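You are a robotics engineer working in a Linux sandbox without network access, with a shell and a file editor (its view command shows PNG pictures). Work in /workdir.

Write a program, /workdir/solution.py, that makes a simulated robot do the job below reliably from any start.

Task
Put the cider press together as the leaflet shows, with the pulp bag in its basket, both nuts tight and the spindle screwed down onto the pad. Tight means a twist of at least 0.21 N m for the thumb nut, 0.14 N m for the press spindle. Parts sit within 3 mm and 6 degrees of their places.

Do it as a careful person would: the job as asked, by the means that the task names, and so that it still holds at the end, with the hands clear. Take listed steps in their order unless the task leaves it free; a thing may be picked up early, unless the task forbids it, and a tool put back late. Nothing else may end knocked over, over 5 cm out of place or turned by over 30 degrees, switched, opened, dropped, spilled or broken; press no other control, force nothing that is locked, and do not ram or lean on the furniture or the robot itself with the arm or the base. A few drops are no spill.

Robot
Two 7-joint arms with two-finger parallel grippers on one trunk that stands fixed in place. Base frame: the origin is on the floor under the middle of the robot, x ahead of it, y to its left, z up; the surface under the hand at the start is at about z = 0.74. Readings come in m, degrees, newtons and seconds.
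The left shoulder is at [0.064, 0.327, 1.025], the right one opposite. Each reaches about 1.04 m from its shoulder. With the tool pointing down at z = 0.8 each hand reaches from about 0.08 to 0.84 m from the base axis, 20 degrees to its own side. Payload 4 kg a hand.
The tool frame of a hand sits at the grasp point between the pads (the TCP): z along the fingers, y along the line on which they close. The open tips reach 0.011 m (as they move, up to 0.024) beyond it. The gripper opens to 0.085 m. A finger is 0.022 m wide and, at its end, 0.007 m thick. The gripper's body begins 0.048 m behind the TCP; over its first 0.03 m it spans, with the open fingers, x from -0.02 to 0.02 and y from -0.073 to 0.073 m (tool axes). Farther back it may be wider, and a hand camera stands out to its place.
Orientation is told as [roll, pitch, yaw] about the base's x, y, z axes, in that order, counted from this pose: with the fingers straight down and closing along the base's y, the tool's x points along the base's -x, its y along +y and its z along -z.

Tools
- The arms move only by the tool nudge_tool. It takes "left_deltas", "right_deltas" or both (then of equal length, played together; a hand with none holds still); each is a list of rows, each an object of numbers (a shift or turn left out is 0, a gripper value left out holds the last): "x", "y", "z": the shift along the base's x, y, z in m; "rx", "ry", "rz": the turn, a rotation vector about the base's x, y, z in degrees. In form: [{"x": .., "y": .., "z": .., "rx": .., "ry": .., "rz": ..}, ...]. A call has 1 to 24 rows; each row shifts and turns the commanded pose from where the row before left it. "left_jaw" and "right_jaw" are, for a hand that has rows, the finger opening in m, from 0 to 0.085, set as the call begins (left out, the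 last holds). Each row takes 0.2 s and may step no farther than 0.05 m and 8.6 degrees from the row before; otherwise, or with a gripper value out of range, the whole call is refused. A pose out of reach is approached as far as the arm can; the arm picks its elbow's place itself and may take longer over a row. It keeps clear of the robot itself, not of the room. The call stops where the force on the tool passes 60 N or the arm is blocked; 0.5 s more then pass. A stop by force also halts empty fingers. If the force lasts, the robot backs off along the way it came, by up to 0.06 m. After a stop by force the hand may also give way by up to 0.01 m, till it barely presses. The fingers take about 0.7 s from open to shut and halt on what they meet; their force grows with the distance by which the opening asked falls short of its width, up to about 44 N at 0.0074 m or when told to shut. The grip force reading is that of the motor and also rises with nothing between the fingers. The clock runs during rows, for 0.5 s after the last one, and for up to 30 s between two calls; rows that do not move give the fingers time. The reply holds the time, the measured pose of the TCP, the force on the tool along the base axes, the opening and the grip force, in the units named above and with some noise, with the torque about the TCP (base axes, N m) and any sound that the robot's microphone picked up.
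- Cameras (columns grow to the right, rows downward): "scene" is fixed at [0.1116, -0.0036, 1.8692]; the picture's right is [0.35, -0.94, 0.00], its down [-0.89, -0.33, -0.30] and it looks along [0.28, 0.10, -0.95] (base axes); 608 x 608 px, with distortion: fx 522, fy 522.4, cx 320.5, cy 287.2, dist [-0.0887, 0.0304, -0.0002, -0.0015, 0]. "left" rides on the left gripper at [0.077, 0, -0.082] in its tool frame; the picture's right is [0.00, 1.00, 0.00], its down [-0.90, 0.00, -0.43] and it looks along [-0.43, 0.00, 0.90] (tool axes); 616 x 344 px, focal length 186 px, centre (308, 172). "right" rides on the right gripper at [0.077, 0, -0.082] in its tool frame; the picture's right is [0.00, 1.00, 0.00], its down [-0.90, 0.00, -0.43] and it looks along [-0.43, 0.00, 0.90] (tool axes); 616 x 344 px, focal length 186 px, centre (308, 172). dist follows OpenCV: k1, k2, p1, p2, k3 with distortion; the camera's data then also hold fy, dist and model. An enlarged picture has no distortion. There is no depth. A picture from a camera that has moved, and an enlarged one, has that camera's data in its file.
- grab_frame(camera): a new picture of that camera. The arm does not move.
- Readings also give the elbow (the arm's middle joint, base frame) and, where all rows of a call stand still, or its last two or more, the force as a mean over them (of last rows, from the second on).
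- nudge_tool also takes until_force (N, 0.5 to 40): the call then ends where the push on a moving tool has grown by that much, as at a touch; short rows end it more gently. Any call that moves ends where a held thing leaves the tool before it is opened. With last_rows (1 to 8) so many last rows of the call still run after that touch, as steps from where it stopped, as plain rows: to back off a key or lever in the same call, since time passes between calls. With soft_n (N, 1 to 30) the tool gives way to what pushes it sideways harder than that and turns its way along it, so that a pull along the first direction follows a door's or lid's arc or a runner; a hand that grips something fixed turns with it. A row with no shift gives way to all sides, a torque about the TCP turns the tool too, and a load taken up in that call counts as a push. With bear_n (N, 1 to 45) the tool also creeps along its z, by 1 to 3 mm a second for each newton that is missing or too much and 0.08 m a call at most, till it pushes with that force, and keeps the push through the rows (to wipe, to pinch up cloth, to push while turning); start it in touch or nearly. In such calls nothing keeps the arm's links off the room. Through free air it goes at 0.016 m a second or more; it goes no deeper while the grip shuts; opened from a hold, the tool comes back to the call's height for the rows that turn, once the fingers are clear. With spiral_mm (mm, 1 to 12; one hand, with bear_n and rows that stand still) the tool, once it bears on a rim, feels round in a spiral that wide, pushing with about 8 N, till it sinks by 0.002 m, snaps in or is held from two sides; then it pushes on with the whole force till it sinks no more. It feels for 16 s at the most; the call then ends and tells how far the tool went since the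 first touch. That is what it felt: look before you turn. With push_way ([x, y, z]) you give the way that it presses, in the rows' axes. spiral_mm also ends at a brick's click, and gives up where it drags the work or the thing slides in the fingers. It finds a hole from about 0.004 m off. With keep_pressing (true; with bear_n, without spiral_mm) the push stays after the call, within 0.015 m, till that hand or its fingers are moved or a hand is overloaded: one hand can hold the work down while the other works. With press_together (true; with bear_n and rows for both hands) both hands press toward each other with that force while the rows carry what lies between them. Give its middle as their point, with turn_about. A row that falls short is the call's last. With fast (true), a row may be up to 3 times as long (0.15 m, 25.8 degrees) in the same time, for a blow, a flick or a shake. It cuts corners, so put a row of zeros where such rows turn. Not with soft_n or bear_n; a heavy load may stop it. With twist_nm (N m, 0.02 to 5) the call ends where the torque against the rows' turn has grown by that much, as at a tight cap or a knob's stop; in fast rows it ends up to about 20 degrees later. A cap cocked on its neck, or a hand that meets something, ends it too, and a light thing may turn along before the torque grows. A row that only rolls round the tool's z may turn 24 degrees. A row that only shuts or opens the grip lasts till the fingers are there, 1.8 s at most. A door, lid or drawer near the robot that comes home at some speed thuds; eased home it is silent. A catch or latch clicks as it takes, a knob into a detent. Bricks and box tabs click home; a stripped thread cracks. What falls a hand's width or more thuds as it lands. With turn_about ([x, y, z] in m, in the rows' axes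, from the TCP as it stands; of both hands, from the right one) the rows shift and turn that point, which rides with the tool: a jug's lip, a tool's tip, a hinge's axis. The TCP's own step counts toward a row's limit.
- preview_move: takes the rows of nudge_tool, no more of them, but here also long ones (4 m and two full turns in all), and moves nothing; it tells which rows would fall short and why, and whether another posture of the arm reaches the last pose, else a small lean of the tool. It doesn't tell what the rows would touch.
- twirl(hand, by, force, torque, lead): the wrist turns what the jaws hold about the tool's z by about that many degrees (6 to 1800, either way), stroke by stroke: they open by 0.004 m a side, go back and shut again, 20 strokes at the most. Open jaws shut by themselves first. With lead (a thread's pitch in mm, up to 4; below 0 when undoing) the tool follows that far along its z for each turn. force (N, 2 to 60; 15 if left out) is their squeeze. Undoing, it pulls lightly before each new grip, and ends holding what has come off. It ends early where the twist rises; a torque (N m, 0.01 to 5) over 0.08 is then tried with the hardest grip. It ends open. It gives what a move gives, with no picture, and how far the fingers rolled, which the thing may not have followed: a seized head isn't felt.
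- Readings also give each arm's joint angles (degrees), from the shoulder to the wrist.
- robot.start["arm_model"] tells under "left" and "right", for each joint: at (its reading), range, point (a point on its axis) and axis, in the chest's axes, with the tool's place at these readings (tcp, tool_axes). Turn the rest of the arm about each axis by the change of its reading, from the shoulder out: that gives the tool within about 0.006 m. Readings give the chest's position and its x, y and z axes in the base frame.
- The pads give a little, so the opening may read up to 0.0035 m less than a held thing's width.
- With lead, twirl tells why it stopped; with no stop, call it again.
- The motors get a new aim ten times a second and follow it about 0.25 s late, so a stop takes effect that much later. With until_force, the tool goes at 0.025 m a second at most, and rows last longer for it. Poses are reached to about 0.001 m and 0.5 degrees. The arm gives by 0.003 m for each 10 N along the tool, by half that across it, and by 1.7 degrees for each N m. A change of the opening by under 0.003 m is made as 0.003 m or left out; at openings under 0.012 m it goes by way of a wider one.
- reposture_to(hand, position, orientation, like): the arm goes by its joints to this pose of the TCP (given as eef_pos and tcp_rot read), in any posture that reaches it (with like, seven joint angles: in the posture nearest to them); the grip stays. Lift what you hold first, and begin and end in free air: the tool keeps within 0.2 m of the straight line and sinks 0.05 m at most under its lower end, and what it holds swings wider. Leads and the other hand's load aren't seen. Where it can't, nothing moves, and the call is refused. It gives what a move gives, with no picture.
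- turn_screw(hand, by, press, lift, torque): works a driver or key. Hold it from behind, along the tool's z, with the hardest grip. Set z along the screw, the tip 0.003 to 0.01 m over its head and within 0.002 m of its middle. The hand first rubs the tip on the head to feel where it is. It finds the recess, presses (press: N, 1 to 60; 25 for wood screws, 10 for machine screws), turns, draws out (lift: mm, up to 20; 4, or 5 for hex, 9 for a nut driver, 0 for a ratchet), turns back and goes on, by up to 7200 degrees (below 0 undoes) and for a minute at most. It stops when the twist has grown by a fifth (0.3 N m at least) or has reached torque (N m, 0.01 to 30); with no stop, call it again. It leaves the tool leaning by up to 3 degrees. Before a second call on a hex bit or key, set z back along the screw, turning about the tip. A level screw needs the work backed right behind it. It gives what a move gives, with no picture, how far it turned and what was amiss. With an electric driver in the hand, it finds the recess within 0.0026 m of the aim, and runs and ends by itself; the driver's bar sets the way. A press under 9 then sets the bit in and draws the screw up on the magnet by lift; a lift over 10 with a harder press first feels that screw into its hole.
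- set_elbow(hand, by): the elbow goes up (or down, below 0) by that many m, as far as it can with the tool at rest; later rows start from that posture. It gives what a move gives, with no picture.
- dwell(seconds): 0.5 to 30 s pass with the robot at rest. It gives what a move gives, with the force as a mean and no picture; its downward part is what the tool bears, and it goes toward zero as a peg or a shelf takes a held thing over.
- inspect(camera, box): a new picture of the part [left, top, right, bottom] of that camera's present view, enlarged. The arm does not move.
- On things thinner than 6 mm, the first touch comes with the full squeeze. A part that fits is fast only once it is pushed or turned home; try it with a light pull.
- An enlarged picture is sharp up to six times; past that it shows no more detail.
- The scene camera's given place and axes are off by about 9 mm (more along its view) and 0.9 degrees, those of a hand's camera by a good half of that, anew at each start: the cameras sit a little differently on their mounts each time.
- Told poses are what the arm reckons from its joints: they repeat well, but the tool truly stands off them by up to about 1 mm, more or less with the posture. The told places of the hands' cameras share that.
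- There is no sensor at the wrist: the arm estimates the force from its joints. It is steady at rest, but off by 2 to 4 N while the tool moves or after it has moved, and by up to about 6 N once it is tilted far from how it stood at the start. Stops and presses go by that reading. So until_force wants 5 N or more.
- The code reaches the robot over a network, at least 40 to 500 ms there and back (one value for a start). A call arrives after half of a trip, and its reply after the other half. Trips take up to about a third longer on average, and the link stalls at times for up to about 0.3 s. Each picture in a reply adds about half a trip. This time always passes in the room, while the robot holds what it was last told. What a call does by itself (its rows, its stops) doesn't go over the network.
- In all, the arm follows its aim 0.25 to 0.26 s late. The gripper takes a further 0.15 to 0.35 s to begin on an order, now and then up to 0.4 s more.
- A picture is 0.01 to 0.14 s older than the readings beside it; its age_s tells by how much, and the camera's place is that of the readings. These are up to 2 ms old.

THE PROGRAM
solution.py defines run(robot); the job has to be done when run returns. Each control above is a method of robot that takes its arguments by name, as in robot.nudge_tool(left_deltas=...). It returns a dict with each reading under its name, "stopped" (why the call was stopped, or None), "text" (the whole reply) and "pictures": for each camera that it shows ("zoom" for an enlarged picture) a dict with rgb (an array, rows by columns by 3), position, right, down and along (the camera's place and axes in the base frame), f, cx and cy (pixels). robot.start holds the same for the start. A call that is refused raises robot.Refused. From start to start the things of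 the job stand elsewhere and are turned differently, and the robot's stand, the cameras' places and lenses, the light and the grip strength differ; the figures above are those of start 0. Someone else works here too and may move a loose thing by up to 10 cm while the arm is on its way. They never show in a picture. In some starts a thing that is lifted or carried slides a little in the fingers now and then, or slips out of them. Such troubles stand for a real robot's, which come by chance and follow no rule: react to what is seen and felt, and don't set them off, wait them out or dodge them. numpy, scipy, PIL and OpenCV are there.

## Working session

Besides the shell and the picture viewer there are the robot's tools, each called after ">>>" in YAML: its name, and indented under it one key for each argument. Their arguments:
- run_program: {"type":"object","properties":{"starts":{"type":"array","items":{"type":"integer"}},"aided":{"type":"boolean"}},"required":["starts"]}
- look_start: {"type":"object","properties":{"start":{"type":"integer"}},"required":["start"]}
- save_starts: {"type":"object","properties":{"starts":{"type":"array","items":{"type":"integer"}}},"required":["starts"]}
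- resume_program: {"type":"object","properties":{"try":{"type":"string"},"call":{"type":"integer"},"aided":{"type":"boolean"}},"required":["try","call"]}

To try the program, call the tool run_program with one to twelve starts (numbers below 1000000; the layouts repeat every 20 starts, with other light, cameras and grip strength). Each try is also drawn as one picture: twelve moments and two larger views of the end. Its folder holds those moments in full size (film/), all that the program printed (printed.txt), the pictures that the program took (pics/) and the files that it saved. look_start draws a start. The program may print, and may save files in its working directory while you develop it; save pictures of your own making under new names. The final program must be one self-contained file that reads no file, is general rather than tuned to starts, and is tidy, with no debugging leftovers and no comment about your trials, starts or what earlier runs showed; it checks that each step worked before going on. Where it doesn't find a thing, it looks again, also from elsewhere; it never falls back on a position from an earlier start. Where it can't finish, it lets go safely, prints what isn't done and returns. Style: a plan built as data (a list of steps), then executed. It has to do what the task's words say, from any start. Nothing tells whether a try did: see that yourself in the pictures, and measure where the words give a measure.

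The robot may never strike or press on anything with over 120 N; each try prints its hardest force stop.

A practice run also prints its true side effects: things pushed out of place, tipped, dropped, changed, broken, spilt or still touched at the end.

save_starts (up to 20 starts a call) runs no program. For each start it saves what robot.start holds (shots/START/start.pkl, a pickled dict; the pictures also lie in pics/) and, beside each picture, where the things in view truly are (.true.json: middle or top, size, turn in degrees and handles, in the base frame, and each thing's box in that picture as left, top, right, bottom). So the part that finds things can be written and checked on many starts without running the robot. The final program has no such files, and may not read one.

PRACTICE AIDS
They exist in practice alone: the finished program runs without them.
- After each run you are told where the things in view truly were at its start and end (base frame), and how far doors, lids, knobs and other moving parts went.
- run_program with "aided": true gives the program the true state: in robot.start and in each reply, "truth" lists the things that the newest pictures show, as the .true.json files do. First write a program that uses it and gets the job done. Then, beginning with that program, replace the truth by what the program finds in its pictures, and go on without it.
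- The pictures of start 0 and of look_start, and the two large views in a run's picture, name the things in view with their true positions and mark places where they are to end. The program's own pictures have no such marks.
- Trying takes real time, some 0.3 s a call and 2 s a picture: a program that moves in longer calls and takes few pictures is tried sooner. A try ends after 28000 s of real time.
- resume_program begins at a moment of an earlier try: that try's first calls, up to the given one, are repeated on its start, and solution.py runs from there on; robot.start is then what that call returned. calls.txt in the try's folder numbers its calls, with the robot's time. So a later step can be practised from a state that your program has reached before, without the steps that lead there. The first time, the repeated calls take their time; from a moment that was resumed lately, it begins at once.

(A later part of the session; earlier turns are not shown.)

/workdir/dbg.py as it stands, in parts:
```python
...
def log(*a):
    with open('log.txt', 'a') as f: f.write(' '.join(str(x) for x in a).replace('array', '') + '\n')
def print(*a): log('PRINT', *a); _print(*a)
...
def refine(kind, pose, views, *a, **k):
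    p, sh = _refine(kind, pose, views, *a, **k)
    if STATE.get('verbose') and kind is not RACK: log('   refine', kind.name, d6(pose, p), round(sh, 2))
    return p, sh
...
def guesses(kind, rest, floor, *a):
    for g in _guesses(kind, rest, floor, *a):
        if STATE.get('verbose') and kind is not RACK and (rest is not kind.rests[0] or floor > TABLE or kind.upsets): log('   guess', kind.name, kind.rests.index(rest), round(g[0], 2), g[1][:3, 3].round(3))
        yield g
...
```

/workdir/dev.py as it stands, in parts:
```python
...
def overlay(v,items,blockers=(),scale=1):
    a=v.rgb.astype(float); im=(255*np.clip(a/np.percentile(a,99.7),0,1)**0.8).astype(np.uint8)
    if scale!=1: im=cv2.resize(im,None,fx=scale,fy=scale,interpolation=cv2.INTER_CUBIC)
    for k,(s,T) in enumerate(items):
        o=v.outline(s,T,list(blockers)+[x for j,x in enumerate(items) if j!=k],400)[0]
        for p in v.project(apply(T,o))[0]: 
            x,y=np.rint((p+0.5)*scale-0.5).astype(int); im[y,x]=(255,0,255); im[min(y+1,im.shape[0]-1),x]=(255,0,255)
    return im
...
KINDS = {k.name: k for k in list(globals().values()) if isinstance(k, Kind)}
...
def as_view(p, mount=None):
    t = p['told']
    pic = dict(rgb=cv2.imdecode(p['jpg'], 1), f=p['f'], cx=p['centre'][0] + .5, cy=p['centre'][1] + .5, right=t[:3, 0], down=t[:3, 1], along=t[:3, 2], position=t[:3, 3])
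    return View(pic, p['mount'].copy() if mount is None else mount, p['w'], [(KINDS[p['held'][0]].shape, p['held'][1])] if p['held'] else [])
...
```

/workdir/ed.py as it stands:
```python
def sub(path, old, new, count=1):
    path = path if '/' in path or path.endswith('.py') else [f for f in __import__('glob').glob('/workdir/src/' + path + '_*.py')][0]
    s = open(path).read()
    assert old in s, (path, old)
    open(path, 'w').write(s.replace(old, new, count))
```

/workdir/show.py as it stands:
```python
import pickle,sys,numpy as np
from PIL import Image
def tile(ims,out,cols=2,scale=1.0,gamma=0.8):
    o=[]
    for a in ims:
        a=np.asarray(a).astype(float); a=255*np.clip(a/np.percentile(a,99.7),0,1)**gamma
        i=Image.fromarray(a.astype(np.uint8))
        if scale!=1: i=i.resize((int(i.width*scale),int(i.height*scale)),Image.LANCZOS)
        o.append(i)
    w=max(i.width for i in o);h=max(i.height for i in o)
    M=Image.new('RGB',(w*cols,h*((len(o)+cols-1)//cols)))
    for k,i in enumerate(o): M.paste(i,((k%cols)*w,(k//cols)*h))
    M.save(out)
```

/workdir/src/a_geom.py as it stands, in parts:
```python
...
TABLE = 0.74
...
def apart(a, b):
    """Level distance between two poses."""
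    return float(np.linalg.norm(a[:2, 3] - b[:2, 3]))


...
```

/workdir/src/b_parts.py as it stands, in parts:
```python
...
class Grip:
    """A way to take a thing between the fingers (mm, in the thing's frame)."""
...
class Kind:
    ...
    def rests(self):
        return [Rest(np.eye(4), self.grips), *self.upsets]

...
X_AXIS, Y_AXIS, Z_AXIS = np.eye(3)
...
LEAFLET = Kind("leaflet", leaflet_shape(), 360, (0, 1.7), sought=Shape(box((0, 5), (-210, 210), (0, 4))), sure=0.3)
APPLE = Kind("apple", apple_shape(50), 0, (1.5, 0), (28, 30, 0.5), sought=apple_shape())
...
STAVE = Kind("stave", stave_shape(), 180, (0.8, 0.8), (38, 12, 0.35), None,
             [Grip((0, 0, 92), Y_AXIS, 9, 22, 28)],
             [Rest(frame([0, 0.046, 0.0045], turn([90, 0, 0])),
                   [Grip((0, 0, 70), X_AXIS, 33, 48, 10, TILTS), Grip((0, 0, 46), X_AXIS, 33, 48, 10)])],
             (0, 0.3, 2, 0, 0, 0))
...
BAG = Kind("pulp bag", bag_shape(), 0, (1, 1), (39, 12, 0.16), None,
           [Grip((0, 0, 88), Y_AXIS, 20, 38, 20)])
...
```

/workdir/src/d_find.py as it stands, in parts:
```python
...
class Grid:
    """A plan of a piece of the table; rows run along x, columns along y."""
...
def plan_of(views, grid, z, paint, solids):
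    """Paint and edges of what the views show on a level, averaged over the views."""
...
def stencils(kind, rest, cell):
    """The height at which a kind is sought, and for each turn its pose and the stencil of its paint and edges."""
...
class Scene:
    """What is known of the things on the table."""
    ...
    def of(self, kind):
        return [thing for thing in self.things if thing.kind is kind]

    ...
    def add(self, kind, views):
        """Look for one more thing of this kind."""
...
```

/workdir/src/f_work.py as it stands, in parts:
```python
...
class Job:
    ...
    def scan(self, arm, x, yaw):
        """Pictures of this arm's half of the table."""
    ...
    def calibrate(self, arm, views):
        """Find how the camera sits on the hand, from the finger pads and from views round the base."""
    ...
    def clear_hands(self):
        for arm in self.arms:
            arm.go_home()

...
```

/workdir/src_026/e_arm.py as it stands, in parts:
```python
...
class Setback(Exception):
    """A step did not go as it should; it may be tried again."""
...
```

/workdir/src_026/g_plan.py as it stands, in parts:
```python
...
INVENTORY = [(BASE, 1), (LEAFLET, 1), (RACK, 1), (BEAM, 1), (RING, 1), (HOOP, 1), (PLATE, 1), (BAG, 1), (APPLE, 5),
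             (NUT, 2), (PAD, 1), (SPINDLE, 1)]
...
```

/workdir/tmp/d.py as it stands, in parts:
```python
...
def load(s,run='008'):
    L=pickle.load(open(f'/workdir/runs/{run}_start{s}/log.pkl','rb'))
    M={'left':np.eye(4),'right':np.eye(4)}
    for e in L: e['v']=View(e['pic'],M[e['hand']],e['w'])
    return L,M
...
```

```bash
cd /workdir && cat build.py dbg.py; cat tmp/c12.py; cat dev.py | head -80; nproc; cat tmp/drop.py
```

```text
#!/usr/bin/env python3
"""build.py [final] | [last=K] [resume=runs/xxx:K] [extra=file]"""
import sys,glob,pickle,zlib,base64
a=dict(x.split('=') if '=' in x else (x,1) for x in sys.argv[1:])
s='\n'.join(open(f).read() for f in sorted(glob.glob('/workdir/src/[a-z]_*.py')))
if 'final' not in a:
    s+=open('/workdir/dbg.py').read()
    if 'last' in a: s+=f"\nLAST={a['last']}\n"
    if 'skip' in a: s+='\nSKIP=True\n'
    if 'resume' in a:
        d,k=a['resume'].split(':'); sn=pickle.load(open(d+'/log.pkl','rb'))['snaps'][int(k)]
        if 'call' in a: sn['n']=int(a['call']); sn['sync']=True
        s+=f"\nRESUME={base64.b64encode(zlib.compress(pickle.dumps(sn)))!r}\n"; print('resume at call',sn['n'])
    if 'extra' in a: s+=open(a['extra']).read()
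open('/workdir/solution.py','w').write(s); compile(s,'solution.py','exec')

# ---- development harness
import pickle, time as _time, traceback, base64, zlib
np.set_printoptions(suppress=True, linewidth=200, precision=4)
_print = print
def log(*a):
    with open('log.txt', 'a') as f: f.write(' '.join(str(x) for x in a).replace('array', '') + '\n')
def print(*a): log('PRINT', *a); _print(*a)
PICS = []; STATE = {'n': 0, 'truth': None, 'job': None}
def short(v):
    if isinstance(v, list) and v and isinstance(v[0], dict):
        return f"{len(v)}r" + str([round(sum(r.get(k, 0) for r in v) * m, 1) for k, m in (('x', 1e3), ('y', 1e3), ('z', 1e3), ('rx', 1), ('ry', 1), ('rz', 1))]).replace(' ', '')
    return round(v, 4) if isinstance(v, float) else v
class Spy:
    def __init__(s, robot): s.r = robot; s.start = robot.start; s.Refused = robot.Refused; STATE['truth'] = robot.start.get('truth')
    def __getattr__(s, name):
        def call(**k):
            r = getattr(s.r, name)(**k); STATE['n'] += 1
            if r.get('truth'): STATE['truth'] = r['truth']
            h = k.get('hand') or k.get('camera') or ('left' if 'left_deltas' in k else 'right')
            t = f"  #{STATE['n']} {name[:6]} {h[0]} " + ' '.join(f"{a.replace(h + '_', '')}={short(v)}" for a, v in k.items() if a not in ('hand', 'camera', 'like', 'position', 'orientation'))
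            if h + '_eef_pos' in r:
                arm = [a for a in STATE['job'].arms if a.side == h][0]
                R = Rotation.from_euler('xyz', r[h + '_tcp_rot'], degrees=True).as_matrix() @ TOOL_DOWN
                t += f" t={r['time_s']} p={(1e3 * (r[h + '_eef_pos'] - arm.offset)).round(1)} e={(1e3 * (r[h + '_eef_pos'] - arm.offset - arm.aim[:3, 3])).round(1)}{rotvec(R @ arm.aim[:3, :3].T).round(1)} F={np.round(r[h + '_ft_force']).astype(int)} Tz={r[h + '_wrist_torque'][2]} w={r[h + '_gripper_width'] * 1e3:.1f} q={np.round(r[h + '_joint angles']).astype(int)}"
                extra = (r['text'].split('chest axes')[-1] + '\n').split('\n', 1)[-1]
                extra = ' | '.join(l for l in extra.split('\n') if l.strip() and not l.startswith('truth') and l != r['stopped'])[:400]
                if r['stopped'] or extra: t += f" STOP={(r['stopped'] or '').replace('the force on the tool changed by as much as was asked', 'felt').split('; the commanded')[0][:140]} {extra}"
            log(' '.join(t.split()).replace('[ ', '['))
            return r
        return call
def d6(a, b):
    D = inverse(a) @ b
    return np.r_[1e3 * D[:3, 3], rotvec(D[:3, :3])].round(1)
def true_of(thing):
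    T = [t for t in STATE['truth'] or [] if t['name'] == thing.kind.name and 'centre' in t]
    if not T: return ''
    c = apply(thing.pose, thing.kind.shape.corners().mean(0) * ([1, 1, 1] if thing.kind is BASE else UP)); t = min(T, key=lambda t: np.linalg.norm(t['centre'] - c))
    return f"true-est {(1e3 * (t['centre'] - c)).round(1)} yaw {wrap(t['yaw'] - yaw_of(thing.pose), thing.kind.period or 1):.1f} tilt {t.get('tilt')} c {t['centre']}"
def after(cls, name, fn):
    old = getattr(cls, name)
    def new(s, *a, **k):
        t0 = _time.process_time(); pre = fn.pre(s, *a, **k) if hasattr(fn, 'pre') else None
        r = old(s, *a, **k); fn(s, r, pre, _time.process_time() - t0, *a, **k); return r
    setattr(cls, name, new)
def _pic(s, v, pre, dt, *a, **k):
    PICS.append(dict(n=STATE['n'], hand=s.side, jpg=cv2.imencode('.png', v.rgb)[1], f=v.f, centre=v.centre, told=v.told, mount=s.mount.copy(), w=s.opening, held=s.held and (s.held.kind.name, s.hold),
                     things=[(t.kind.name, t.pose.copy(), t.held) for t in s.scene.things], truth=STATE['truth']))
after(Arm, 'picture', _pic)
after(Job, 'calibrate', lambda s, r, pre, dt, arm, v: log('CAL', arm.side, d6(np.eye(4), arm.mount), np.round(rotvec(arm.mount[:3, :3]), 2), f'{dt:.1f}s'))
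after(Job, 'survey', lambda s, r, pre, dt: [log('FOUND', t.kind.name, t.pose[:3, 3].round(3), round(yaw_of(t.pose)), round(lean_of(t.pose)), true_of(t)) for t in s.scene.things if t.kind is not STAVE])
def _loc(s, r, pre, dt, t, v): log('LOCATE', t.kind.name, d6(pre, t.pose), true_of(t), f'{dt:.1f}s')
_loc.pre = lambda s, t, v: t.pose
after(Job, 'locate', _loc)
def _hold(s, r, pre, dt, arm, v): log('HOLD', f'{dt:.1f}s', d6(np.eye(4), frame([0, 0, -0.018]) @ arm.hold @ inverse(pre) @ frame([0, 0, 0.018])), true_of(Thing(arm.held.kind, v.tool @ arm.hold)), 'PRIOR', true_of(Thing(arm.held.kind, v.tool @ pre)).split(' tilt')[0])
_hold.pre = lambda s, arm, v: arm.hold
after(Job, 'check_hold', _hold)
after(Job, 'choose', lambda s, g, pre, dt, t, p: log('CHOOSE', t.kind.name, g.arm.side, g.grip.point, 'yaw', round(yaw_of(g.tool)), 'lean', round(lean_of(g.tool)), 'final' if g.place is p else ('stage', s.seat(g.place)[:3, 3], round(lean_of(s.seat(g.place)))), f'{dt:.1f}s'))
after(Job, 'lower', lambda s, r, pre, dt, arm, p, tool, *a: log('LOWER', r, (1e3 * (arm.pose[:3, 3] - tool[:3, 3])).round(1)))
after(Job, 'sits', lambda s, r, pre, dt, t, p, v: log('CONFIRM', t.kind.name, r, d6(most_like(p.entries(s.seat(p)), t.pose), t.pose), true_of(t)))
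after(Job, 'catch_thread', lambda s, r, pre, dt, arm, p: log('THREAD', r, (1e3 * (arm.held.pose[:3, 3] - s.seat(p)[:3, 3])).round(1)))
after(Job, 'touch_top', lambda s, r, pre, dt, arm, t, y: log('TOUCH', round(1e3 * (t.pose[2, 3] - s.seat(t.place)[2, 3]), 1)))
after(Job, 'seek', lambda s, r, pre, dt, t: log('SEEK', t.kind.name, t.pose[:3, 3].round(3), round(yaw_of(t.pose)), round(lean_of(t.pose)), true_of(t)))
def _lu(s, r, pre, dt, arm, p, tool): log('LINEUP', d6(tool, r), f'{dt:.1f}s')
after(Job, 'line_up', _lu)
_fit = fit
def fit(shape, pose, views, doubt, *a, **k):
    p, sh = _fit(shape, pose, views, doubt, *a, **k)
    if STATE.get('verbose') and (any(shape is t.mark for t in TARGETS + [RACK_HOLE] if t) or k.get('widths', (0,))[0] == 8): log('   fit', 'tip' if 'widths' in k else 'mark', d6(pose, p), round(sh, 2))
    if k.get('pad_views'): log('   calfit', round(sh, 2))
    return p, sh
_refine = refine
def refine(kind, pose, views, *a, **k):
    p, sh = _refine(kind, pose, views, *a, **k)
    if STATE.get('verbose') and kind is not RACK: log('   refine', kind.name, d6(pose, p), round(sh, 2))
    return p, sh
_guesses = guesses
def guesses(kind, rest, floor, *a):
    for g in _guesses(kind, rest, floor, *a):
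        if STATE.get('verbose') and kind is not RACK and (rest is not kind.rests[0] or floor > TABLE or kind.upsets): log('   guess', kind.name, kind.rests.index(rest), round(g[0], 2), g[1][:3, 3].round(3))
        yield g
KINDS = {k.name: k for k in list(globals().values()) if isinstance(k, Kind)}
TARGETS = [s.details[0] if s.details else None for s in PLAN]
def snapshot(job, k):
    T = job.scene.things
    return dict(k=k, n=STATE['n'], fence=job.scene.fence, outline=job.outline, start=STATE['start'],
                things=[(t.kind.name, t.pose, T.index(t.on) if t.on else None, TARGETS.index(t.place) if t.place else None, job.arms.index(t.arm) if t.arm else None) for t in T],
                arms=[dict(mount=a.mount.copy(), offset=a.offset, aim=a.aim) for a in job.arms])
RESUME = None; SNAPS = {}; LAST = 99; SKIP = False
_init = Job.__init__
def _new_init(job, spy):
    snap = STATE['snap'] = RESUME and pickle.loads(zlib.decompress(base64.b64decode(RESUME)))
    now = spy.start
    if snap: spy.start = snap['start']
    STATE['start'] = {k: v for k, v in spy.start.items() if k not in ('pictures', 'truth', 'text')}
    STATE['start']['pictures'] = {h: {**spy.start['pictures'][h], 'rgb': np.zeros((9, 9, 3), np.uint8)} for h in ('left', 'right')}
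    _init(job, spy); STATE['job'] = job
    if snap:
        STATE['n'] = snap['n']; job.scene.fence = snap['fence']; job.outline = snap['outline']
        job.scene.things = [Thing(KINDS[t[0]], t[1]) for t in snap['things']]
        for t, d in zip(job.scene.things, snap['things']):
            t.on = None if d[2] is None else job.scene.things[d[2]]
            t.place = None if d[3] is None else TARGETS[d[3]]; t.arm = None if d[4] is None else job.arms[d[4]]
        job.scene.surveyed = True
        for a, d in zip(job.arms, snap['arms']):
            a.mount[:] = d['mount']; a.offset = d['offset']; a.aim = d['aim']
        r = now if 'left_eef_pos' in now else spy.dwell(seconds=0.5)
        for a in job.arms:
            a.note(r)
            if snap.get('sync'): a.aim = a.pose
Job.__init__ = _new_init
_perform = Job.perform
def _new_perform(job, step):
    k = [s is step for s in PLAN].index(True)
    if STATE['snap'] and k < STATE['snap']['k'] or k > LAST: return
    if k: SNAPS[k] = snapshot(job, k); STATE['verbose'] = True
    if k == LAST: return extra(job)
    if SKIP and step.action is Job.tighten: return
    log('STEP', k, step.text, 'after call', STATE['n'], 'cpu', round(_time.process_time()))
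    try: _perform(job, step)
    except Exception:
        log(traceback.format_exc()); raise
Job.perform = _new_perform
_run = run
def run(robot):
    try: _run(Spy(robot))
    except Exception:
        log(traceback.format_exc()); _print(traceback.format_exc()[-600:])
    pickle.dump(dict(pics=PICS, snaps=SNAPS), open('log.pkl', 'wb'))
def extra(job): pass
from dev import *
D=pickle.load(open('runs/028_start41/log.pkl','rb'))
pics=D['pics']; M={}
for p in pics[:22]: M[p['hand']]=p['mount']
P=[p for p in pics if abs((p['told'])[2,3]-1.14)<0.01]
last=P[6]; M={h:[p for p in pics if p['hand']==h and p['n']>=last['n']][0]['mount'] for h in ('left',)}; M['right']=[p for p in pics if p['hand']=='right' and p['n']<last['n']][-1]['mount']
V=[as_view(p,M[p['hand']]) for p in P[:6]]
T=[(KINDS[t[0]],t[1]) for t in last['things']]
bl=[(a.shape,b) for a,b in T]
for s,g in guesses(BAG,BAG.rests[0],TABLE,V,Scene.area,bl): print(round(s,2),g[:2,3],refine(BAG,g,V,bl)[1])
B=refine(BAG,frame([0.277,0.621,TABLE]),V,bl); print(B)
tile([overlay(v,[(BAG.shape,B[0])],bl) for v in V[:2]+[as_view(P[6],M['left'])]],'tmp/o.png',2,1,1)
import glob,pickle,sys
for f in sorted(glob.glob('/workdir/src/[a-y]_*.py')): exec(compile(open(f).read(),f,'exec'))
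from show import tile
np.set_printoptions(precision=4,suppress=True,linewidth=160)
def overlay(v,items,blockers=(),scale=1):
    a=v.rgb.astype(float); im=(255*np.clip(a/np.percentile(a,99.7),0,1)**0.8).astype(np.uint8)
    if scale!=1: im=cv2.resize(im,None,fx=scale,fy=scale,interpolation=cv2.INTER_CUBIC)
    for k,(s,T) in enumerate(items):
        o=v.outline(s,T,list(blockers)+[x for j,x in enumerate(items) if j!=k],400)[0]
        for p in v.project(apply(T,o))[0]: 
            x,y=np.rint((p+0.5)*scale-0.5).astype(int); im[y,x]=(255,0,255); im[min(y+1,im.shape[0]-1),x]=(255,0,255)
    return im
def crop(v,im,s,T,pad=15):
    p=v.project(apply(T,s.corners()))[0]; a=np.clip(p.min(0)-pad,0,v.size-2).astype(int); b=np.clip(p.max(0)+pad,a+2,v.size).astype(int)
    return im[a[1]:b[1],a[0]:b[0]]
KINDS = {k.name: k for k in list(globals().values()) if isinstance(k, Kind)}
def logpics(run):
    return {p['n']: p for p in pickle.load(open(f'/workdir/runs/{run}/log.pkl', 'rb'))['pics']}
def as_view(p, mount=None):
    t = p['told']
    pic = dict(rgb=cv2.imdecode(p['jpg'], 1), f=p['f'], cx=p['centre'][0] + .5, cy=p['centre'][1] + .5, right=t[:3, 0], down=t[:3, 1], along=t[:3, 2], position=t[:3, 3])
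    return View(pic, p['mount'].copy() if mount is None else mount, p['w'], [(KINDS[p['held'][0]].shape, p['held'][1])] if p['held'] else [])
def drawn(p, scale=1, names=None, pads=True):
    v = as_view(p)
    items = [(KINDS[n].shape, v.tool @ p['held'][1] if h and p['held'] else T) for n, T, h in p['things'] if names is None or n in names]
    return overlay(v, items + [(pads_shape(v.opening), v.tool)] * pads, scale=scale)
2

# ---- practice only: let things fall in transit to exercise the recovery
import random
CHANCE = {'thumb nut': 0.8, 'stave': 0.25, 'pulp bag': 0.8, 'pressure pad': 0.8, 'spindle': 0.5}
_close = Job.close_on
def close_on(job, thing, grasp):
    first = thing.arm is None
    _close(job, thing, grasp)
    rng = random.Random(str(thing.pose.round(3)))
    if first and rng.random() < CHANCE.get(thing.kind.name, 0.4): STATE['drop'] = rng.randrange(0, 8)
Job.close_on = close_on
_play = Arm.play
def play(arm, path, opening=None, **o):
    n = STATE.pop('drop', None)
    if n is None or not arm.held or o or len(path) < 8: return _play(arm, path, opening, **o)
    n = min(n, len(path) - 7)
    _play(arm, path[:n]); thing, arm.held = arm.held, None
    log('INDUCED', thing.kind.name, n, 'of', len(path), thing.pose[:3, 3].round(3))
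    _play(arm, path[n:n + 4], arm.grip.opening / 1000); _play(arm, [arm.aim], 0.0)
    arm.held = thing; arm.note(arm.reply)
Arm.play = play
```

```bash
cd /workdir; ls runs; ls runs/028* | head -30; cat tmp/off.py; cat tmp/sim.py
```

```text
002_start0
003_start0
004_start0
005_start0
006_start0
007_start0
008_start1
008_start10
008_start2
008_start3
008_start4
008_start5
008_start6
008_start7
008_start8
008_start9
009_start2
009_start5
009_start7
009_start8
010_start4
011_start4
012_start4
013_start4
014_start4
015_start4
016_start4
017_start4
018_start4
019_start4
020_start4
021_start4
022_start4
023_start0
023_start1
023_start2
023_start3
023_start5
023_start6
023_start7
023_start8
024_start11
024_start12
024_start13
024_start14
025_start11
025_start12
025_start13
025_start14
025_start15
025_start16
025_start17
025_start19
026_start20
026_start21
026_start22
026_start23
026_start24
026_start25
026_start26
026_start27
026_start28
026_start29
026_start30
026_start38
027_start23
028_start41
028_start42
028_start43
028_start44
028_start45
028_start46
028_start51
028_start52
runs/028_start41:
calls.txt
film
film.png
log.pkl
log.txt
pics
printed.txt
solution.py

runs/028_start42:
calls.txt
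film
film.png
log.pkl
log.txt
pics
printed.txt
solution.py

runs/028_start43:
calls.txt
film
film.png
log.pkl
log.txt
pics
printed.txt
solution.py

from dev import *
import re
class R0:
    class Refused(Exception): pass
    def __init__(s,start): s.start=start
def offjob(run,k):
    sn=pickle.load(open(f'/workdir/runs/{run}/log.pkl','rb'))['snaps'][k]
    job=Job(R0(sn['start'])); sc=job.scene
    sc.fence=sn['fence']; job.outline=sn['outline']; sc.surveyed=True
    T=[s.details[0] if s.details else None for s in PLAN]
    sc.things=[Thing(KINDS[t[0]],t[1]) for t in sn['things']]
    for t,d in zip(sc.things,sn['things']):
        t.on=None if d[2] is None else sc.things[d[2]]; t.place=None if d[3] is None else T[d[3]]; t.arm=None if d[4] is None else job.arms[d[4]]
    for a,d in zip(job.arms,sn['arms']): a.mount[:]=d['mount']; a.offset=d['offset']; a.aim=a.pose=d['aim']
    return job
def lastq(run,side,upto=10**9):
    q=None
    for l in open(f'/workdir/runs/{run}/log.txt'):
        m=re.match(r'#(\d+) \w+ (\w) .* w=([\d.]+) q=\[([^]]*)\]',l)
        if m and m[2]==side[0] and int(m[1])<=upto: q=np.array(m[4].split(),float),float(m[3])/1000
    return q
def why(arm,goal,opening):
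    old=arm.linkage.follows
    def follow(path,joints,lim,room):
        L=arm.linkage
        for i,pose in enumerate(path):
            j=L.solve(pose,joints)
            if j is None: print('   ik fail',i,len(path),pose[:3,3]); return None
            joints=j; m=np.minimum(joints-L.limits[:,0],L.limits[:,1]-joints); pts=L.forward(joints)[1]
            g=room.gap(room.vast,np.eye(4),np.linspace(pts[3],pts[5],6))
            if m.min()<0 or g<0.06: print('   fail',i,len(path),pose[:3,3],joints.round(),m.argmin(),round(g,3)); return None
        return joints,1
    arm.linkage.follows=follow
    r=arm.route(goal,opening); arm.linkage.follows=old
    return r
"""kinematic dry run of the planner on jittered layouts: sim.py SEED0 SEED1"""
from dev import *
import glob,time,traceback
import builtins
class Fake:
    class Refused(Exception): pass
    def __init__(s,start): s.start=start; s.ev=[]; s.width=None; s.n=0
    def bind(s,job):
        s.job=job; s.A={a.side:a for a in job.arms}; s.q={a.side:a.home_joints.copy() for a in job.arms}; s.cmd={a.side:a.home.copy() for a in job.arms}; s.w={a.side:0.085 for a in job.arms}
        for a in job.arms: a.offset=np.zeros(3); a.note(s.reply()); a.aim=a.pose
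    def reply(s,stopped=None):
        r={'stopped':stopped}
        for h in s.q:
            r[h+'_eef_pos']=s.cmd[h][:3,3].copy(); r[h+'_tcp_rot']=Rotation.from_matrix(s.cmd[h][:3,:3]@TOOL_DOWN).as_euler('xyz',degrees=True); r[h+'_joint angles']=s.q[h]; r[h+'_gripper_width']=s.w[h]
        return r
    def nudge_tool(s,**k):
        h='left' if 'left_deltas' in k else 'right'; a=s.A[h]; L=a.linkage; s.n+=1
        if h+'_jaw' in k: s.w[h]=max(k[h+'_jaw'],s.width or 0) if k[h+'_jaw']==0 else k[h+'_jaw']
        assert 1<=len(k[h+'_deltas'])<=24
        for r in k[h+'_deltas']:
            d=np.array([r['x'],r['y'],r['z']]); v=np.array([r['rx'],r['ry'],r['rz']])
            assert np.linalg.norm(d)<=0.05 and np.linalg.norm(v)<=8.6,(d,v)
            p=frame(s.cmd[h][:3,3]+d,turn(v)@s.cmd[h][:3,:3]); q=L.solve(p,s.q[h])
            if q is None or (abs(q)>L.limits[:,1]+2).any() or q[3]<4: s.ev.append(f'short {h} {None if q is None else q.round()}'); continue
            s.cmd[h],s.q[h]=p,q
            room=s.job.scene.room(*s.skip); g=room.gap(room.tight,p,hand_dots(round(s.w[h],3))[1])
            if g<0: s.ev.append(f'hit {g:.3f} {p[:3,3].round(3)} {[f.name for f in traceback.extract_stack()][-6:-2]}')
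        return s.reply()
    skip=()
    def reposture_to(s,hand,position,orientation,like):
        s.q[hand]=np.array(like); s.cmd[hand]=s.A[hand].home.copy(); return s.reply()
    def twirl(s,**k): return s.reply()
class Dry(Job):
    def locate(s,t,v): pass
    def relocate(s,*a): pass
    def check_hold(s,*a): pass
    def sits(s,*a): return True
    def look_round(s,arm,thing,*a):
        v=Job.look_round(s,arm,thing,*a)
        if len(v)<2: s.robot.ev.append(f'views {len(v)}')
        return v
    def close_on(s,thing,g):
        s.robot.width=g.grip.width/1000-0.001; s.robot.skip=(thing,); s.log.append(f"{thing.kind.name[-4:]}:{g.arm.side[0]}{round(lean_of(g.tool))}"+('' if g.place.on else 'T')+('R' if g.place is RACK_HOLE else '') if lean_of(g.tool)>1 or not g.place.on or g.place is RACK_HOLE else g.arm.side[0])
        Job.close_on(s,thing,g); s.robot.width=None; s.robot.skip=()
    def line_up(s,arm,place,tool):
        for o in place.viewpoints(tool): arm.travel(arm.above(o))
        return tool
    def lower(s,arm,place,tool,search):
        arm.glide(at_height(tool,arm.aim[2,3])); arm.glide(tool); return True
    def catch_thread(s,arm,place):
        n=len(s.robot.ev); th=arm.held; p=th.pose; Job.catch_thread(s,arm,place); th.pose=p; return True
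    def let_go(s,arm,on=None):
        s.robot.skip=(arm.held,); Job.let_go(s,arm,on); s.robot.skip=()
    def touch_top(s,arm,thing,yaw):
        thing.pose=s.seat(thing.place); s.robot.skip=(thing,)
        try: Job.touch_top(s,arm,thing,yaw)
        except Missing: pass
Arm.picture=lambda s,*a: None
Arm.twirl=lambda s,t: True
Arm.wrench=lambda s,t: s.play([s.aim@frame(yaw=y) for y in range(2,50,2)]) or True
def layouts():
    out={}
    for d in sorted(glob.glob('runs/02[2-9]_start*')+glob.glob('runs/0[3-9]*_start*')):
        try: sn=pickle.load(open(d+'/log.pkl','rb'))['snaps'][1]
        except Exception: continue
        out[int(d.split('start')[1].split('_')[0])%20]=sn
    return out
def jitter(sc,rng,amount):
    for t in list(sc.things):
        if t.on or t.kind in (LEAFLET,APPLE): continue
        for _ in range(30):
            old=t.pose; c=middle_of(t.kind,old)*[1,1,0]
            spin=rng.uniform(-1,1)*{RACK:20,BEAM:30}.get(t.kind,180)
            new=frame(c+np.r_[rng.uniform(-amount,amount,2),0],yaw=spin)@frame(-c)@old
            if t.kind is SPINDLE: new=frame(middle_of(t.kind,new)*[1,1,0]+UP*TABLE,yaw=rng.uniform(0,360))@t.kind.rests[int(rng.random()<0.7)].pose
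            if t.kind in (NUT,PAD) and rng.random()<0.4: new=frame(middle_of(t.kind,new)*[1,1,0]+UP*TABLE,yaw=rng.uniform(0,360))@t.kind.rests[int(rng.integers(1,3))].pose
            room=sc.room(t,*sc.carried_by(t)); pts=apply(new,t.kind.dots)
            if (room.grid.read(grown(room.tight,7),pts)<TABLE+0.002).all() and pts[:,0].min()>0.21: sc.move(t,new); break
if __name__=='__main__':
    import os
    if os.path.exists('tmp/lay.pkl'): LAY=pickle.load(open('tmp/lay.pkl','rb'))
    else: LAY=layouts(); pickle.dump(LAY,open('tmp/lay.pkl','wb'))
    for seed in range(int(sys.argv[1]),int(sys.argv[2])):
        rng=np.random.default_rng(seed); key=sorted(LAY)[seed%len(LAY)]; sn=LAY[key]
        rob=Fake(sn['start']); job=Dry(rob); rob.bind(job); sc=job.scene; job.log=[]
        sc.fence=sn['fence']; job.outline=sn['outline']; sc.surveyed=True
        sc.things=[Thing(KINDS[t[0]],t[1]) for t in sn['things']]
        for t,d in zip(sc.things,sn['things']): t.on=None if d[2] is None else sc.things[d[2]]
        if seed>=len(LAY): jitter(sc,rng,0.05)
        t0=time.time(); res='ok'; notes=[]
        print0=builtins.print; builtins.print=lambda *a: notes.append(' '.join(map(str,a)))
        for k,st in enumerate(PLAN[1:],1):
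            n=len(rob.ev)
            try: job.perform(st)
            except Exception as e: res=f'FAIL {k} {e!r}' if isinstance(e,Setback) else traceback.format_exc(); break
            finally:
                if rob.ev[n:]: notes.append(f'[{k}] {len(rob.ev)-n}x {rob.ev[n]}')
        builtins.print=print0
        print(seed,'L',key,res,f'{time.time()-t0:.0f}s',' '.join(x for x in job.log if len(x)>1),'|'.join(dict.fromkeys(notes))[:400],flush=True)
```

```bash
cd /workdir && cat > tmp/c13.py <<'EOF'
from dev import *
D=pickle.load(open('runs/028_start41/log.pkl','rb'))
pics=D['pics']; M={}
P=[p for p in pics if abs((p['told'])[2,3]-1.14)<0.01]
last=P[6]; M={h:[p for p in pics if p['hand']==h and p['n']>=last['n']][0]['mount'] for h in ('left',)}; M['right']=[p for p in pics if p['hand']=='right' and p['n']<last['n']][-1]['mount']
V=[as_view(p,M[p['hand']]) for p in P[:6]]
T=[(KINDS[t[0]],t[1]) for t in last['things']]
bl=[(a.shape,b) for a,b in T]
print(stencils(BAG,BAG.rests[0],0.003)[0])
import time
for s,g in guesses(BAG,BAG.rests[0],TABLE,V,Scene.area,bl):
    t0=time.time(); a=refine(BAG,g,V,bl); t1=time.time(); b=refine(BAG,a[0],V,bl); c=refine(BAG,g,V,bl,16); d=refine(BAG,g,V,bl,24)
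    print(round(s,2),g[:2,3],round(t1-t0,2),*[(x[0][:2,3].round(3),round(x[1],2)) for x in (a,b,c,d)])
grid=Grid((0.15,0.45),(0.45,0.75),0.003)
ims=[]
for z in (0.02,0.04,0.06):
    pl=plan_of(V,grid,TABLE+z,BAG.paint,bl); ims.append(cv2.resize(np.uint8(np.dstack([pl[...,0],np.hypot(pl[...,1],pl[...,2]),0*pl[...,0]]).clip(0,1)*255),None,fx=4,fy=4))
tile(ims+[overlay(v,[],bl) for v in V[:3]],'tmp/o.png',3,1,1)
EOF
./py tmp/c13.py
```

```text
0.06300000101327896
1.05 [ 0.681 -0.43 ] 0.04 (array([ 0.686, -0.422]), 0.39) (array([ 0.686, -0.416]), 0.43) (array([ 0.686, -0.416]), 0.43) (array([ 0.689, -0.416]), 0.4)
1.0 [0.303 0.605] 0.04 (array([0.293, 0.609]), 0.46) (array([0.293, 0.608]), 0.45) (array([0.293, 0.608]), 0.45) (array([0.276, 0.62 ]), 0.67)
0.84 [0.282 0.617] 0.04 (array([0.276, 0.62 ]), 0.67) (array([0.276, 0.62 ]), 0.67) (array([0.276, 0.62 ]), 0.67) (array([0.276, 0.62 ]), 0.67)
```

View /workdir/tmp/o.png

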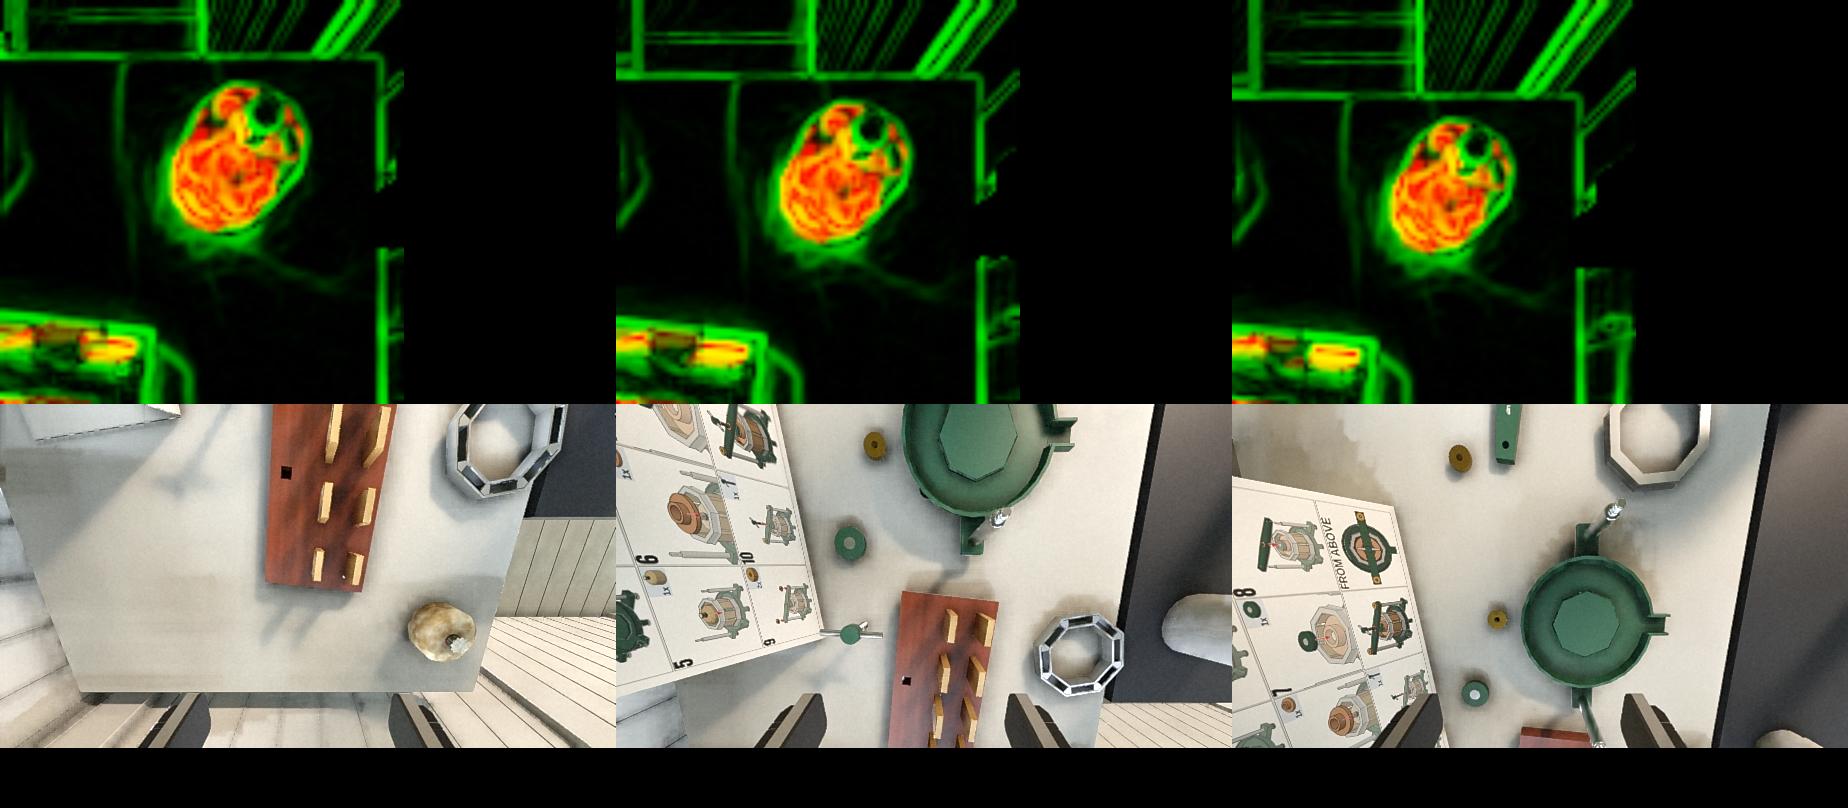

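```bash
cd /workdir && cat ed.py && cat > tmp/e1.py <<'EOF'
from ed import sub
sub('b', """    sure: float = 0.5                   # the share of its outline that has to match in a close view
""", """    sure: float = 0.5                   # the share of its outline that has to match in a close view
    vague: float = 8                    # how far off (mm) the first guess at its place may be
""")
sub('b', """           [Grip((0, 0, 88), Y_AXIS, 20, 38, 20)])""", """           [Grip((0, 0, 88), Y_AXIS, 20, 38, 20)], vague=28)""")
sub('d', "for _ in range(8 if kind is LEAFLET else 3):", "for _ in range(8 if kind is LEAFLET else 5):")
sub('d', "pose, share = refine(kind, pose, views, blockers)", "pose, share = refine(kind, pose, views, blockers, kind.vague)")
sub('d', "def refine(kind, pose, views, blockers, span=8):", "def refine(kind, pose, views, blockers, span):")
sub('f', """        pads = []
        for opening""", """        arm.mount[:], pads = np.eye(4), []
        for opening""")
sub('f', """            raise Setback(f"the {arm.side} camera's views do not agree")
""", """            raise Setback(f"the {arm.side} camera's views do not agree")
        arm.calibrated = True
""")
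sub('f', """        self.clear_hands()
        for arm in self.arms:
            views = self.scan(arm, *viewpoint)
            self.calibrate(arm, views)
""", """        scene.things.clear()
        self.clear_hands()
        for arm in self.arms:
            views = self.scan(arm, *viewpoint)
            if not arm.calibrated:
                self.calibrate(arm, views)
""")
sub('e', "        self.mount = np.eye(4)\n", "        self.mount, self.calibrated = np.eye(4), False\n")
EOF
./py tmp/e1.py; cat tmp/c5.py | head -30; ls tmp/*.py | wc -l
```

```text
def sub(path, old, new, count=1):
    path = path if '/' in path or path.endswith('.py') else [f for f in __import__('glob').glob('/workdir/src/' + path + '_*.py')][0]
    s = open(path).read()
    assert old in s, (path, old)
    open(path, 'w').write(s.replace(old, new, count))
import re,glob,collections,numpy as np
S=collections.defaultdict(list)
for f in sorted(glob.glob('/workdir/runs/026_*/log.txt')):
    cur=[]
    for l in open(f):
        m=re.match(r'\s*refine (.*) \[.*\] ([\d.]+)',l)
        if m: cur.append((m[1],float(m[2])))
        elif l.startswith(('LOCATE','SEEK','CONFIRM')):
            k=re.match(r'(\w+) (.*?) \[',l); s=[x for n,x in cur if n==k[2]]
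            if s: S[k[1],k[2]].append(max(s))
            cur=[]
        elif l.startswith('LINEUP'):
            for n,x in cur: S['LINEUP',n].append(x)
            cur=[]
        elif 'nudge' in l: cur=[]
for k,v in sorted(S.items()): print(k,len(v),np.sort(v)[:7],np.median(v))
71
```

```bash
cd /workdir && cat > tmp/surv.py <<'EOF'
"""replay the finding of things on logged surveys: surv.py RUNGLOB [part n]"""
from dev import *
import time
runs=sorted(sum([glob.glob('runs/'+g) for g in sys.argv[1].split(',')],[]))
if len(sys.argv)>2: runs=runs[int(sys.argv[2])::int(sys.argv[3])]
for d in runs:
    try: D=pickle.load(open(d+'/log.pkl','rb'))
    except Exception: continue
    n1=D['snaps'][1]['n'] if 1 in D['snaps'] else 10**9
    pics=[p for p in D['pics'] if p['n']<=n1]
    P=[p for p in pics if abs((p['told'])[2,3]-1.14)<0.01 and abs(p['f']-262)<8]
    if 1 in D['snaps']: M={h:a['mount'] for h,a in zip(('left','right'),D['snaps'][1]['arms'])}
    else: continue
    V=[as_view(p,M[p['hand']]) for p in P[:6]]
    sc=Scene(); t0=time.time(); out=[]
    for kind,count in INVENTORY:
        while len(sc.of(kind))<count and sc.add(kind,V): pass
        if len(sc.of(kind))<count and kind is not APPLE: out.append('NO '+kind.name)
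    old=D['snaps'][1]['things']
    for t in sc.things:
        if t.kind is STAVE: continue
        o=[x for x in old if x[0]==t.kind.name]
        e=min([apart(x[1],t.pose) for x in o] or [9])
        if e>0.004: out.append(f'{t.kind.name} {e*1e3:.0f}')
    print(d[5:],len(V),f'{time.time()-t0:.0f}s',len(sc.of(APPLE)),out,flush=True)
EOF
(./py tmp/surv.py '025*,026*,028*' 0 2 > tmp/s0.txt 2>&1 &) ; ./py tmp/surv.py '025*,026*,028*' 1 2 > tmp/s1.txt 2>&1; sleep 10; cat tmp/s0.txt tmp/s1.txt | sort
```

```text
025_start11 6 22s 3 []
025_start12 6 22s 3 []
025_start13 6 24s 5 []
025_start14 6 24s 3 []
025_start15 6 21s 5 []
025_start16 6 21s 3 []
025_start17 6 22s 3 []
025_start19 6 21s 3 []
026_start20 6 21s 5 []
026_start21 6 21s 5 ['pulp bag 1121', 'apple 96']
026_start22 6 22s 2 []
026_start23 6 23s 5 []
026_start24 6 22s 3 []
026_start25 6 21s 3 []
026_start26 6 21s 3 []
026_start27 6 22s 3 []
026_start28 6 22s 5 []
026_start29 6 21s 5 []
026_start30 6 23s 5 []
026_start38 6 22s 5 []
028_start42 6 22s 3 []
028_start43 6 23s 5 []
028_start44 6 21s 3 []
028_start45 6 20s 3 []
028_start46 6 20s 3 []
028_start51 6 20s 3 []
028_start52 6 14s 3 []
```

```bash
cd /workdir && cat tmp/drops.py; ./py tmp/drops.py '02[3-6]*' | cut -c1-220
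```

```text
import re,glob,sys
for f in sorted(glob.glob('/workdir/runs/'+(sys.argv[1] if len(sys.argv)>1 else '02[2-9]')+'_*/log.txt')):
    L=open(f).read().split('\n'); out=[]
    for i,l in enumerate(L):
        if l.startswith('PRINT') and 'slipped' in l:
            j=i
            while not L[j].startswith('#'): j-=1
            k=j
            while 'jaw=0.0 ' not in L[k]: k-=1
            P=lambda s: [float(x) for x in re.search(r' p=\[([^]]*)\]',s)[1].split()]
            a,b=P(L[k]),P(L[j]); s=next((x for x in L[i:] if x.startswith('SEEK')),'')
            out.append(f"{l.split(': ')[-1][4:-27]:14s} #{L[j].split()[0][1:]} d={[round(y-x) for x,y in zip(a,b)]} {s[5:150].split('true-est')[0]} {re.search(r'tilt [^ ]*',s)[0] if 'tilt' in s else ''}")
    for o in out: print(f.split('/')[3],o)
    if not out: print(f.split('/')[3],'-')
023_start0 -
023_start1 spindle        #518 d=[-158, -238, 194]  
023_start2 pulp bag       #277 d=[27, -186, 94] pulp bag [0.41  0.317 0.74 ] 0 0  tilt 0
023_start3 pocket ring    #53 d=[0, 0, 31] pocket ring [0.296 0.325 0.74 ] 36 0  tilt 0
023_start3 top hoop       #277 d=[0, -1, 30] top hoop [ 0.336 -0.133  0.74 ] 13 0  tilt 0
023_start5 thumb nut      #362 d=[0, 0, 31] thumb nut [ 0.634 -0.39   0.74 ] 0 0  tilt 0
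023_start5 thumb nut      #407 d=[80, 12, 24] thumb nut [ 0.28  -0.449  0.74 ] 0 0  tilt 0
023_start5 thumb nut      #420 d=[0, 0, 31] thumb nut [ 0.278 -0.448  0.74 ] 0 0  tilt 0
023_start5 thumb nut      #455 d=[43, 232, 150] thumb nut [ 0.494 -0.206  0.74 ] 0 0  tilt 0
023_start5 spindle        #726 d=[-99, -338, 127]  
023_start5 t the spindle on its thread; tighten the s #726 d=[-99, -338, 127]  
023_start6 -
023_start7 thumb nut      #406 d=[0, 1, 30] thumb nut [ 0.577 -0.192  0.74 ] 0 0  tilt 0
023_start8 spindle        #549 d=[-242, -286, 194]  
024_start11 spindle        #536 d=[0, -1, 31] spindle [0.616 0.228 0.746] 35 84  
024_start12 pulp bag       #299 d=[42, -242, 153] pulp bag [0.454 0.255 0.74 ] 0 0  tilt 0
024_start13 cross beam     #375 d=[0, 0, 30] cross beam [ 0.554 -0.19   0.74 ] 86 0  tilt 0
024_start14 -
025_start11 pressing plate #341 d=[37, 145, 30] pressing plate [ 0.345 -0.46   0.74 ] 0 0  tilt 0
025_start12 -
025_start13 -
025_start14 stave          #266 d=[0, 0, 33] stave [ 0.83  -0.427  0.74 ] 8 0  tilt 0
025_start15 -
025_start16 -
025_start17 -
025_start19 -
026_start20 pulp bag       #325 d=[0, 0, 90] pulp bag [0.42  0.099 0.782] -75 0  tilt 0
026_start20 pressure pad   #396 d=[1, 0, 54] pressure pad [0.261 0.186 0.74 ] 0 0  tilt 0
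026_start20 cross beam     #437 d=[0, 0, 31] cross beam [ 0.595 -0.2    0.74 ] 95 0  tilt 0
026_start21 -
026_start22 -
026_start23 pulp bag       #295 d=[14, -108, 30] pulp bag [0.336 0.471 0.74 ] 0 0  tilt 0
026_start23 thumb nut      #493 d=[-90, 12, 133] thumb nut [0.59  0.007 0.74 ] 0 0  tilt 180
026_start23 thumb nut      #657 d=[59, 52, 36] thumb nut [ 0.382 -0.057  0.74 ] 0 0  tilt 180
026_start23 thumb nut      #673 d=[-11, 17, 91] thumb nut [ 0.379 -0.055  0.74 ] 0 0  tilt 180
026_start23 thumb nut      #687 d=[0, 0, 54] thumb nut [ 0.38  -0.054  0.74 ] 0 0  tilt 180
026_start24 -
026_start25 -
026_start26 -
026_start27 -
026_start28 stave          #169 d=[-175, -267, 136] stave [0.523 0.24  0.74 ] 83 0  tilt 0
026_start29 -
026_start30 -
026_start38 -
```

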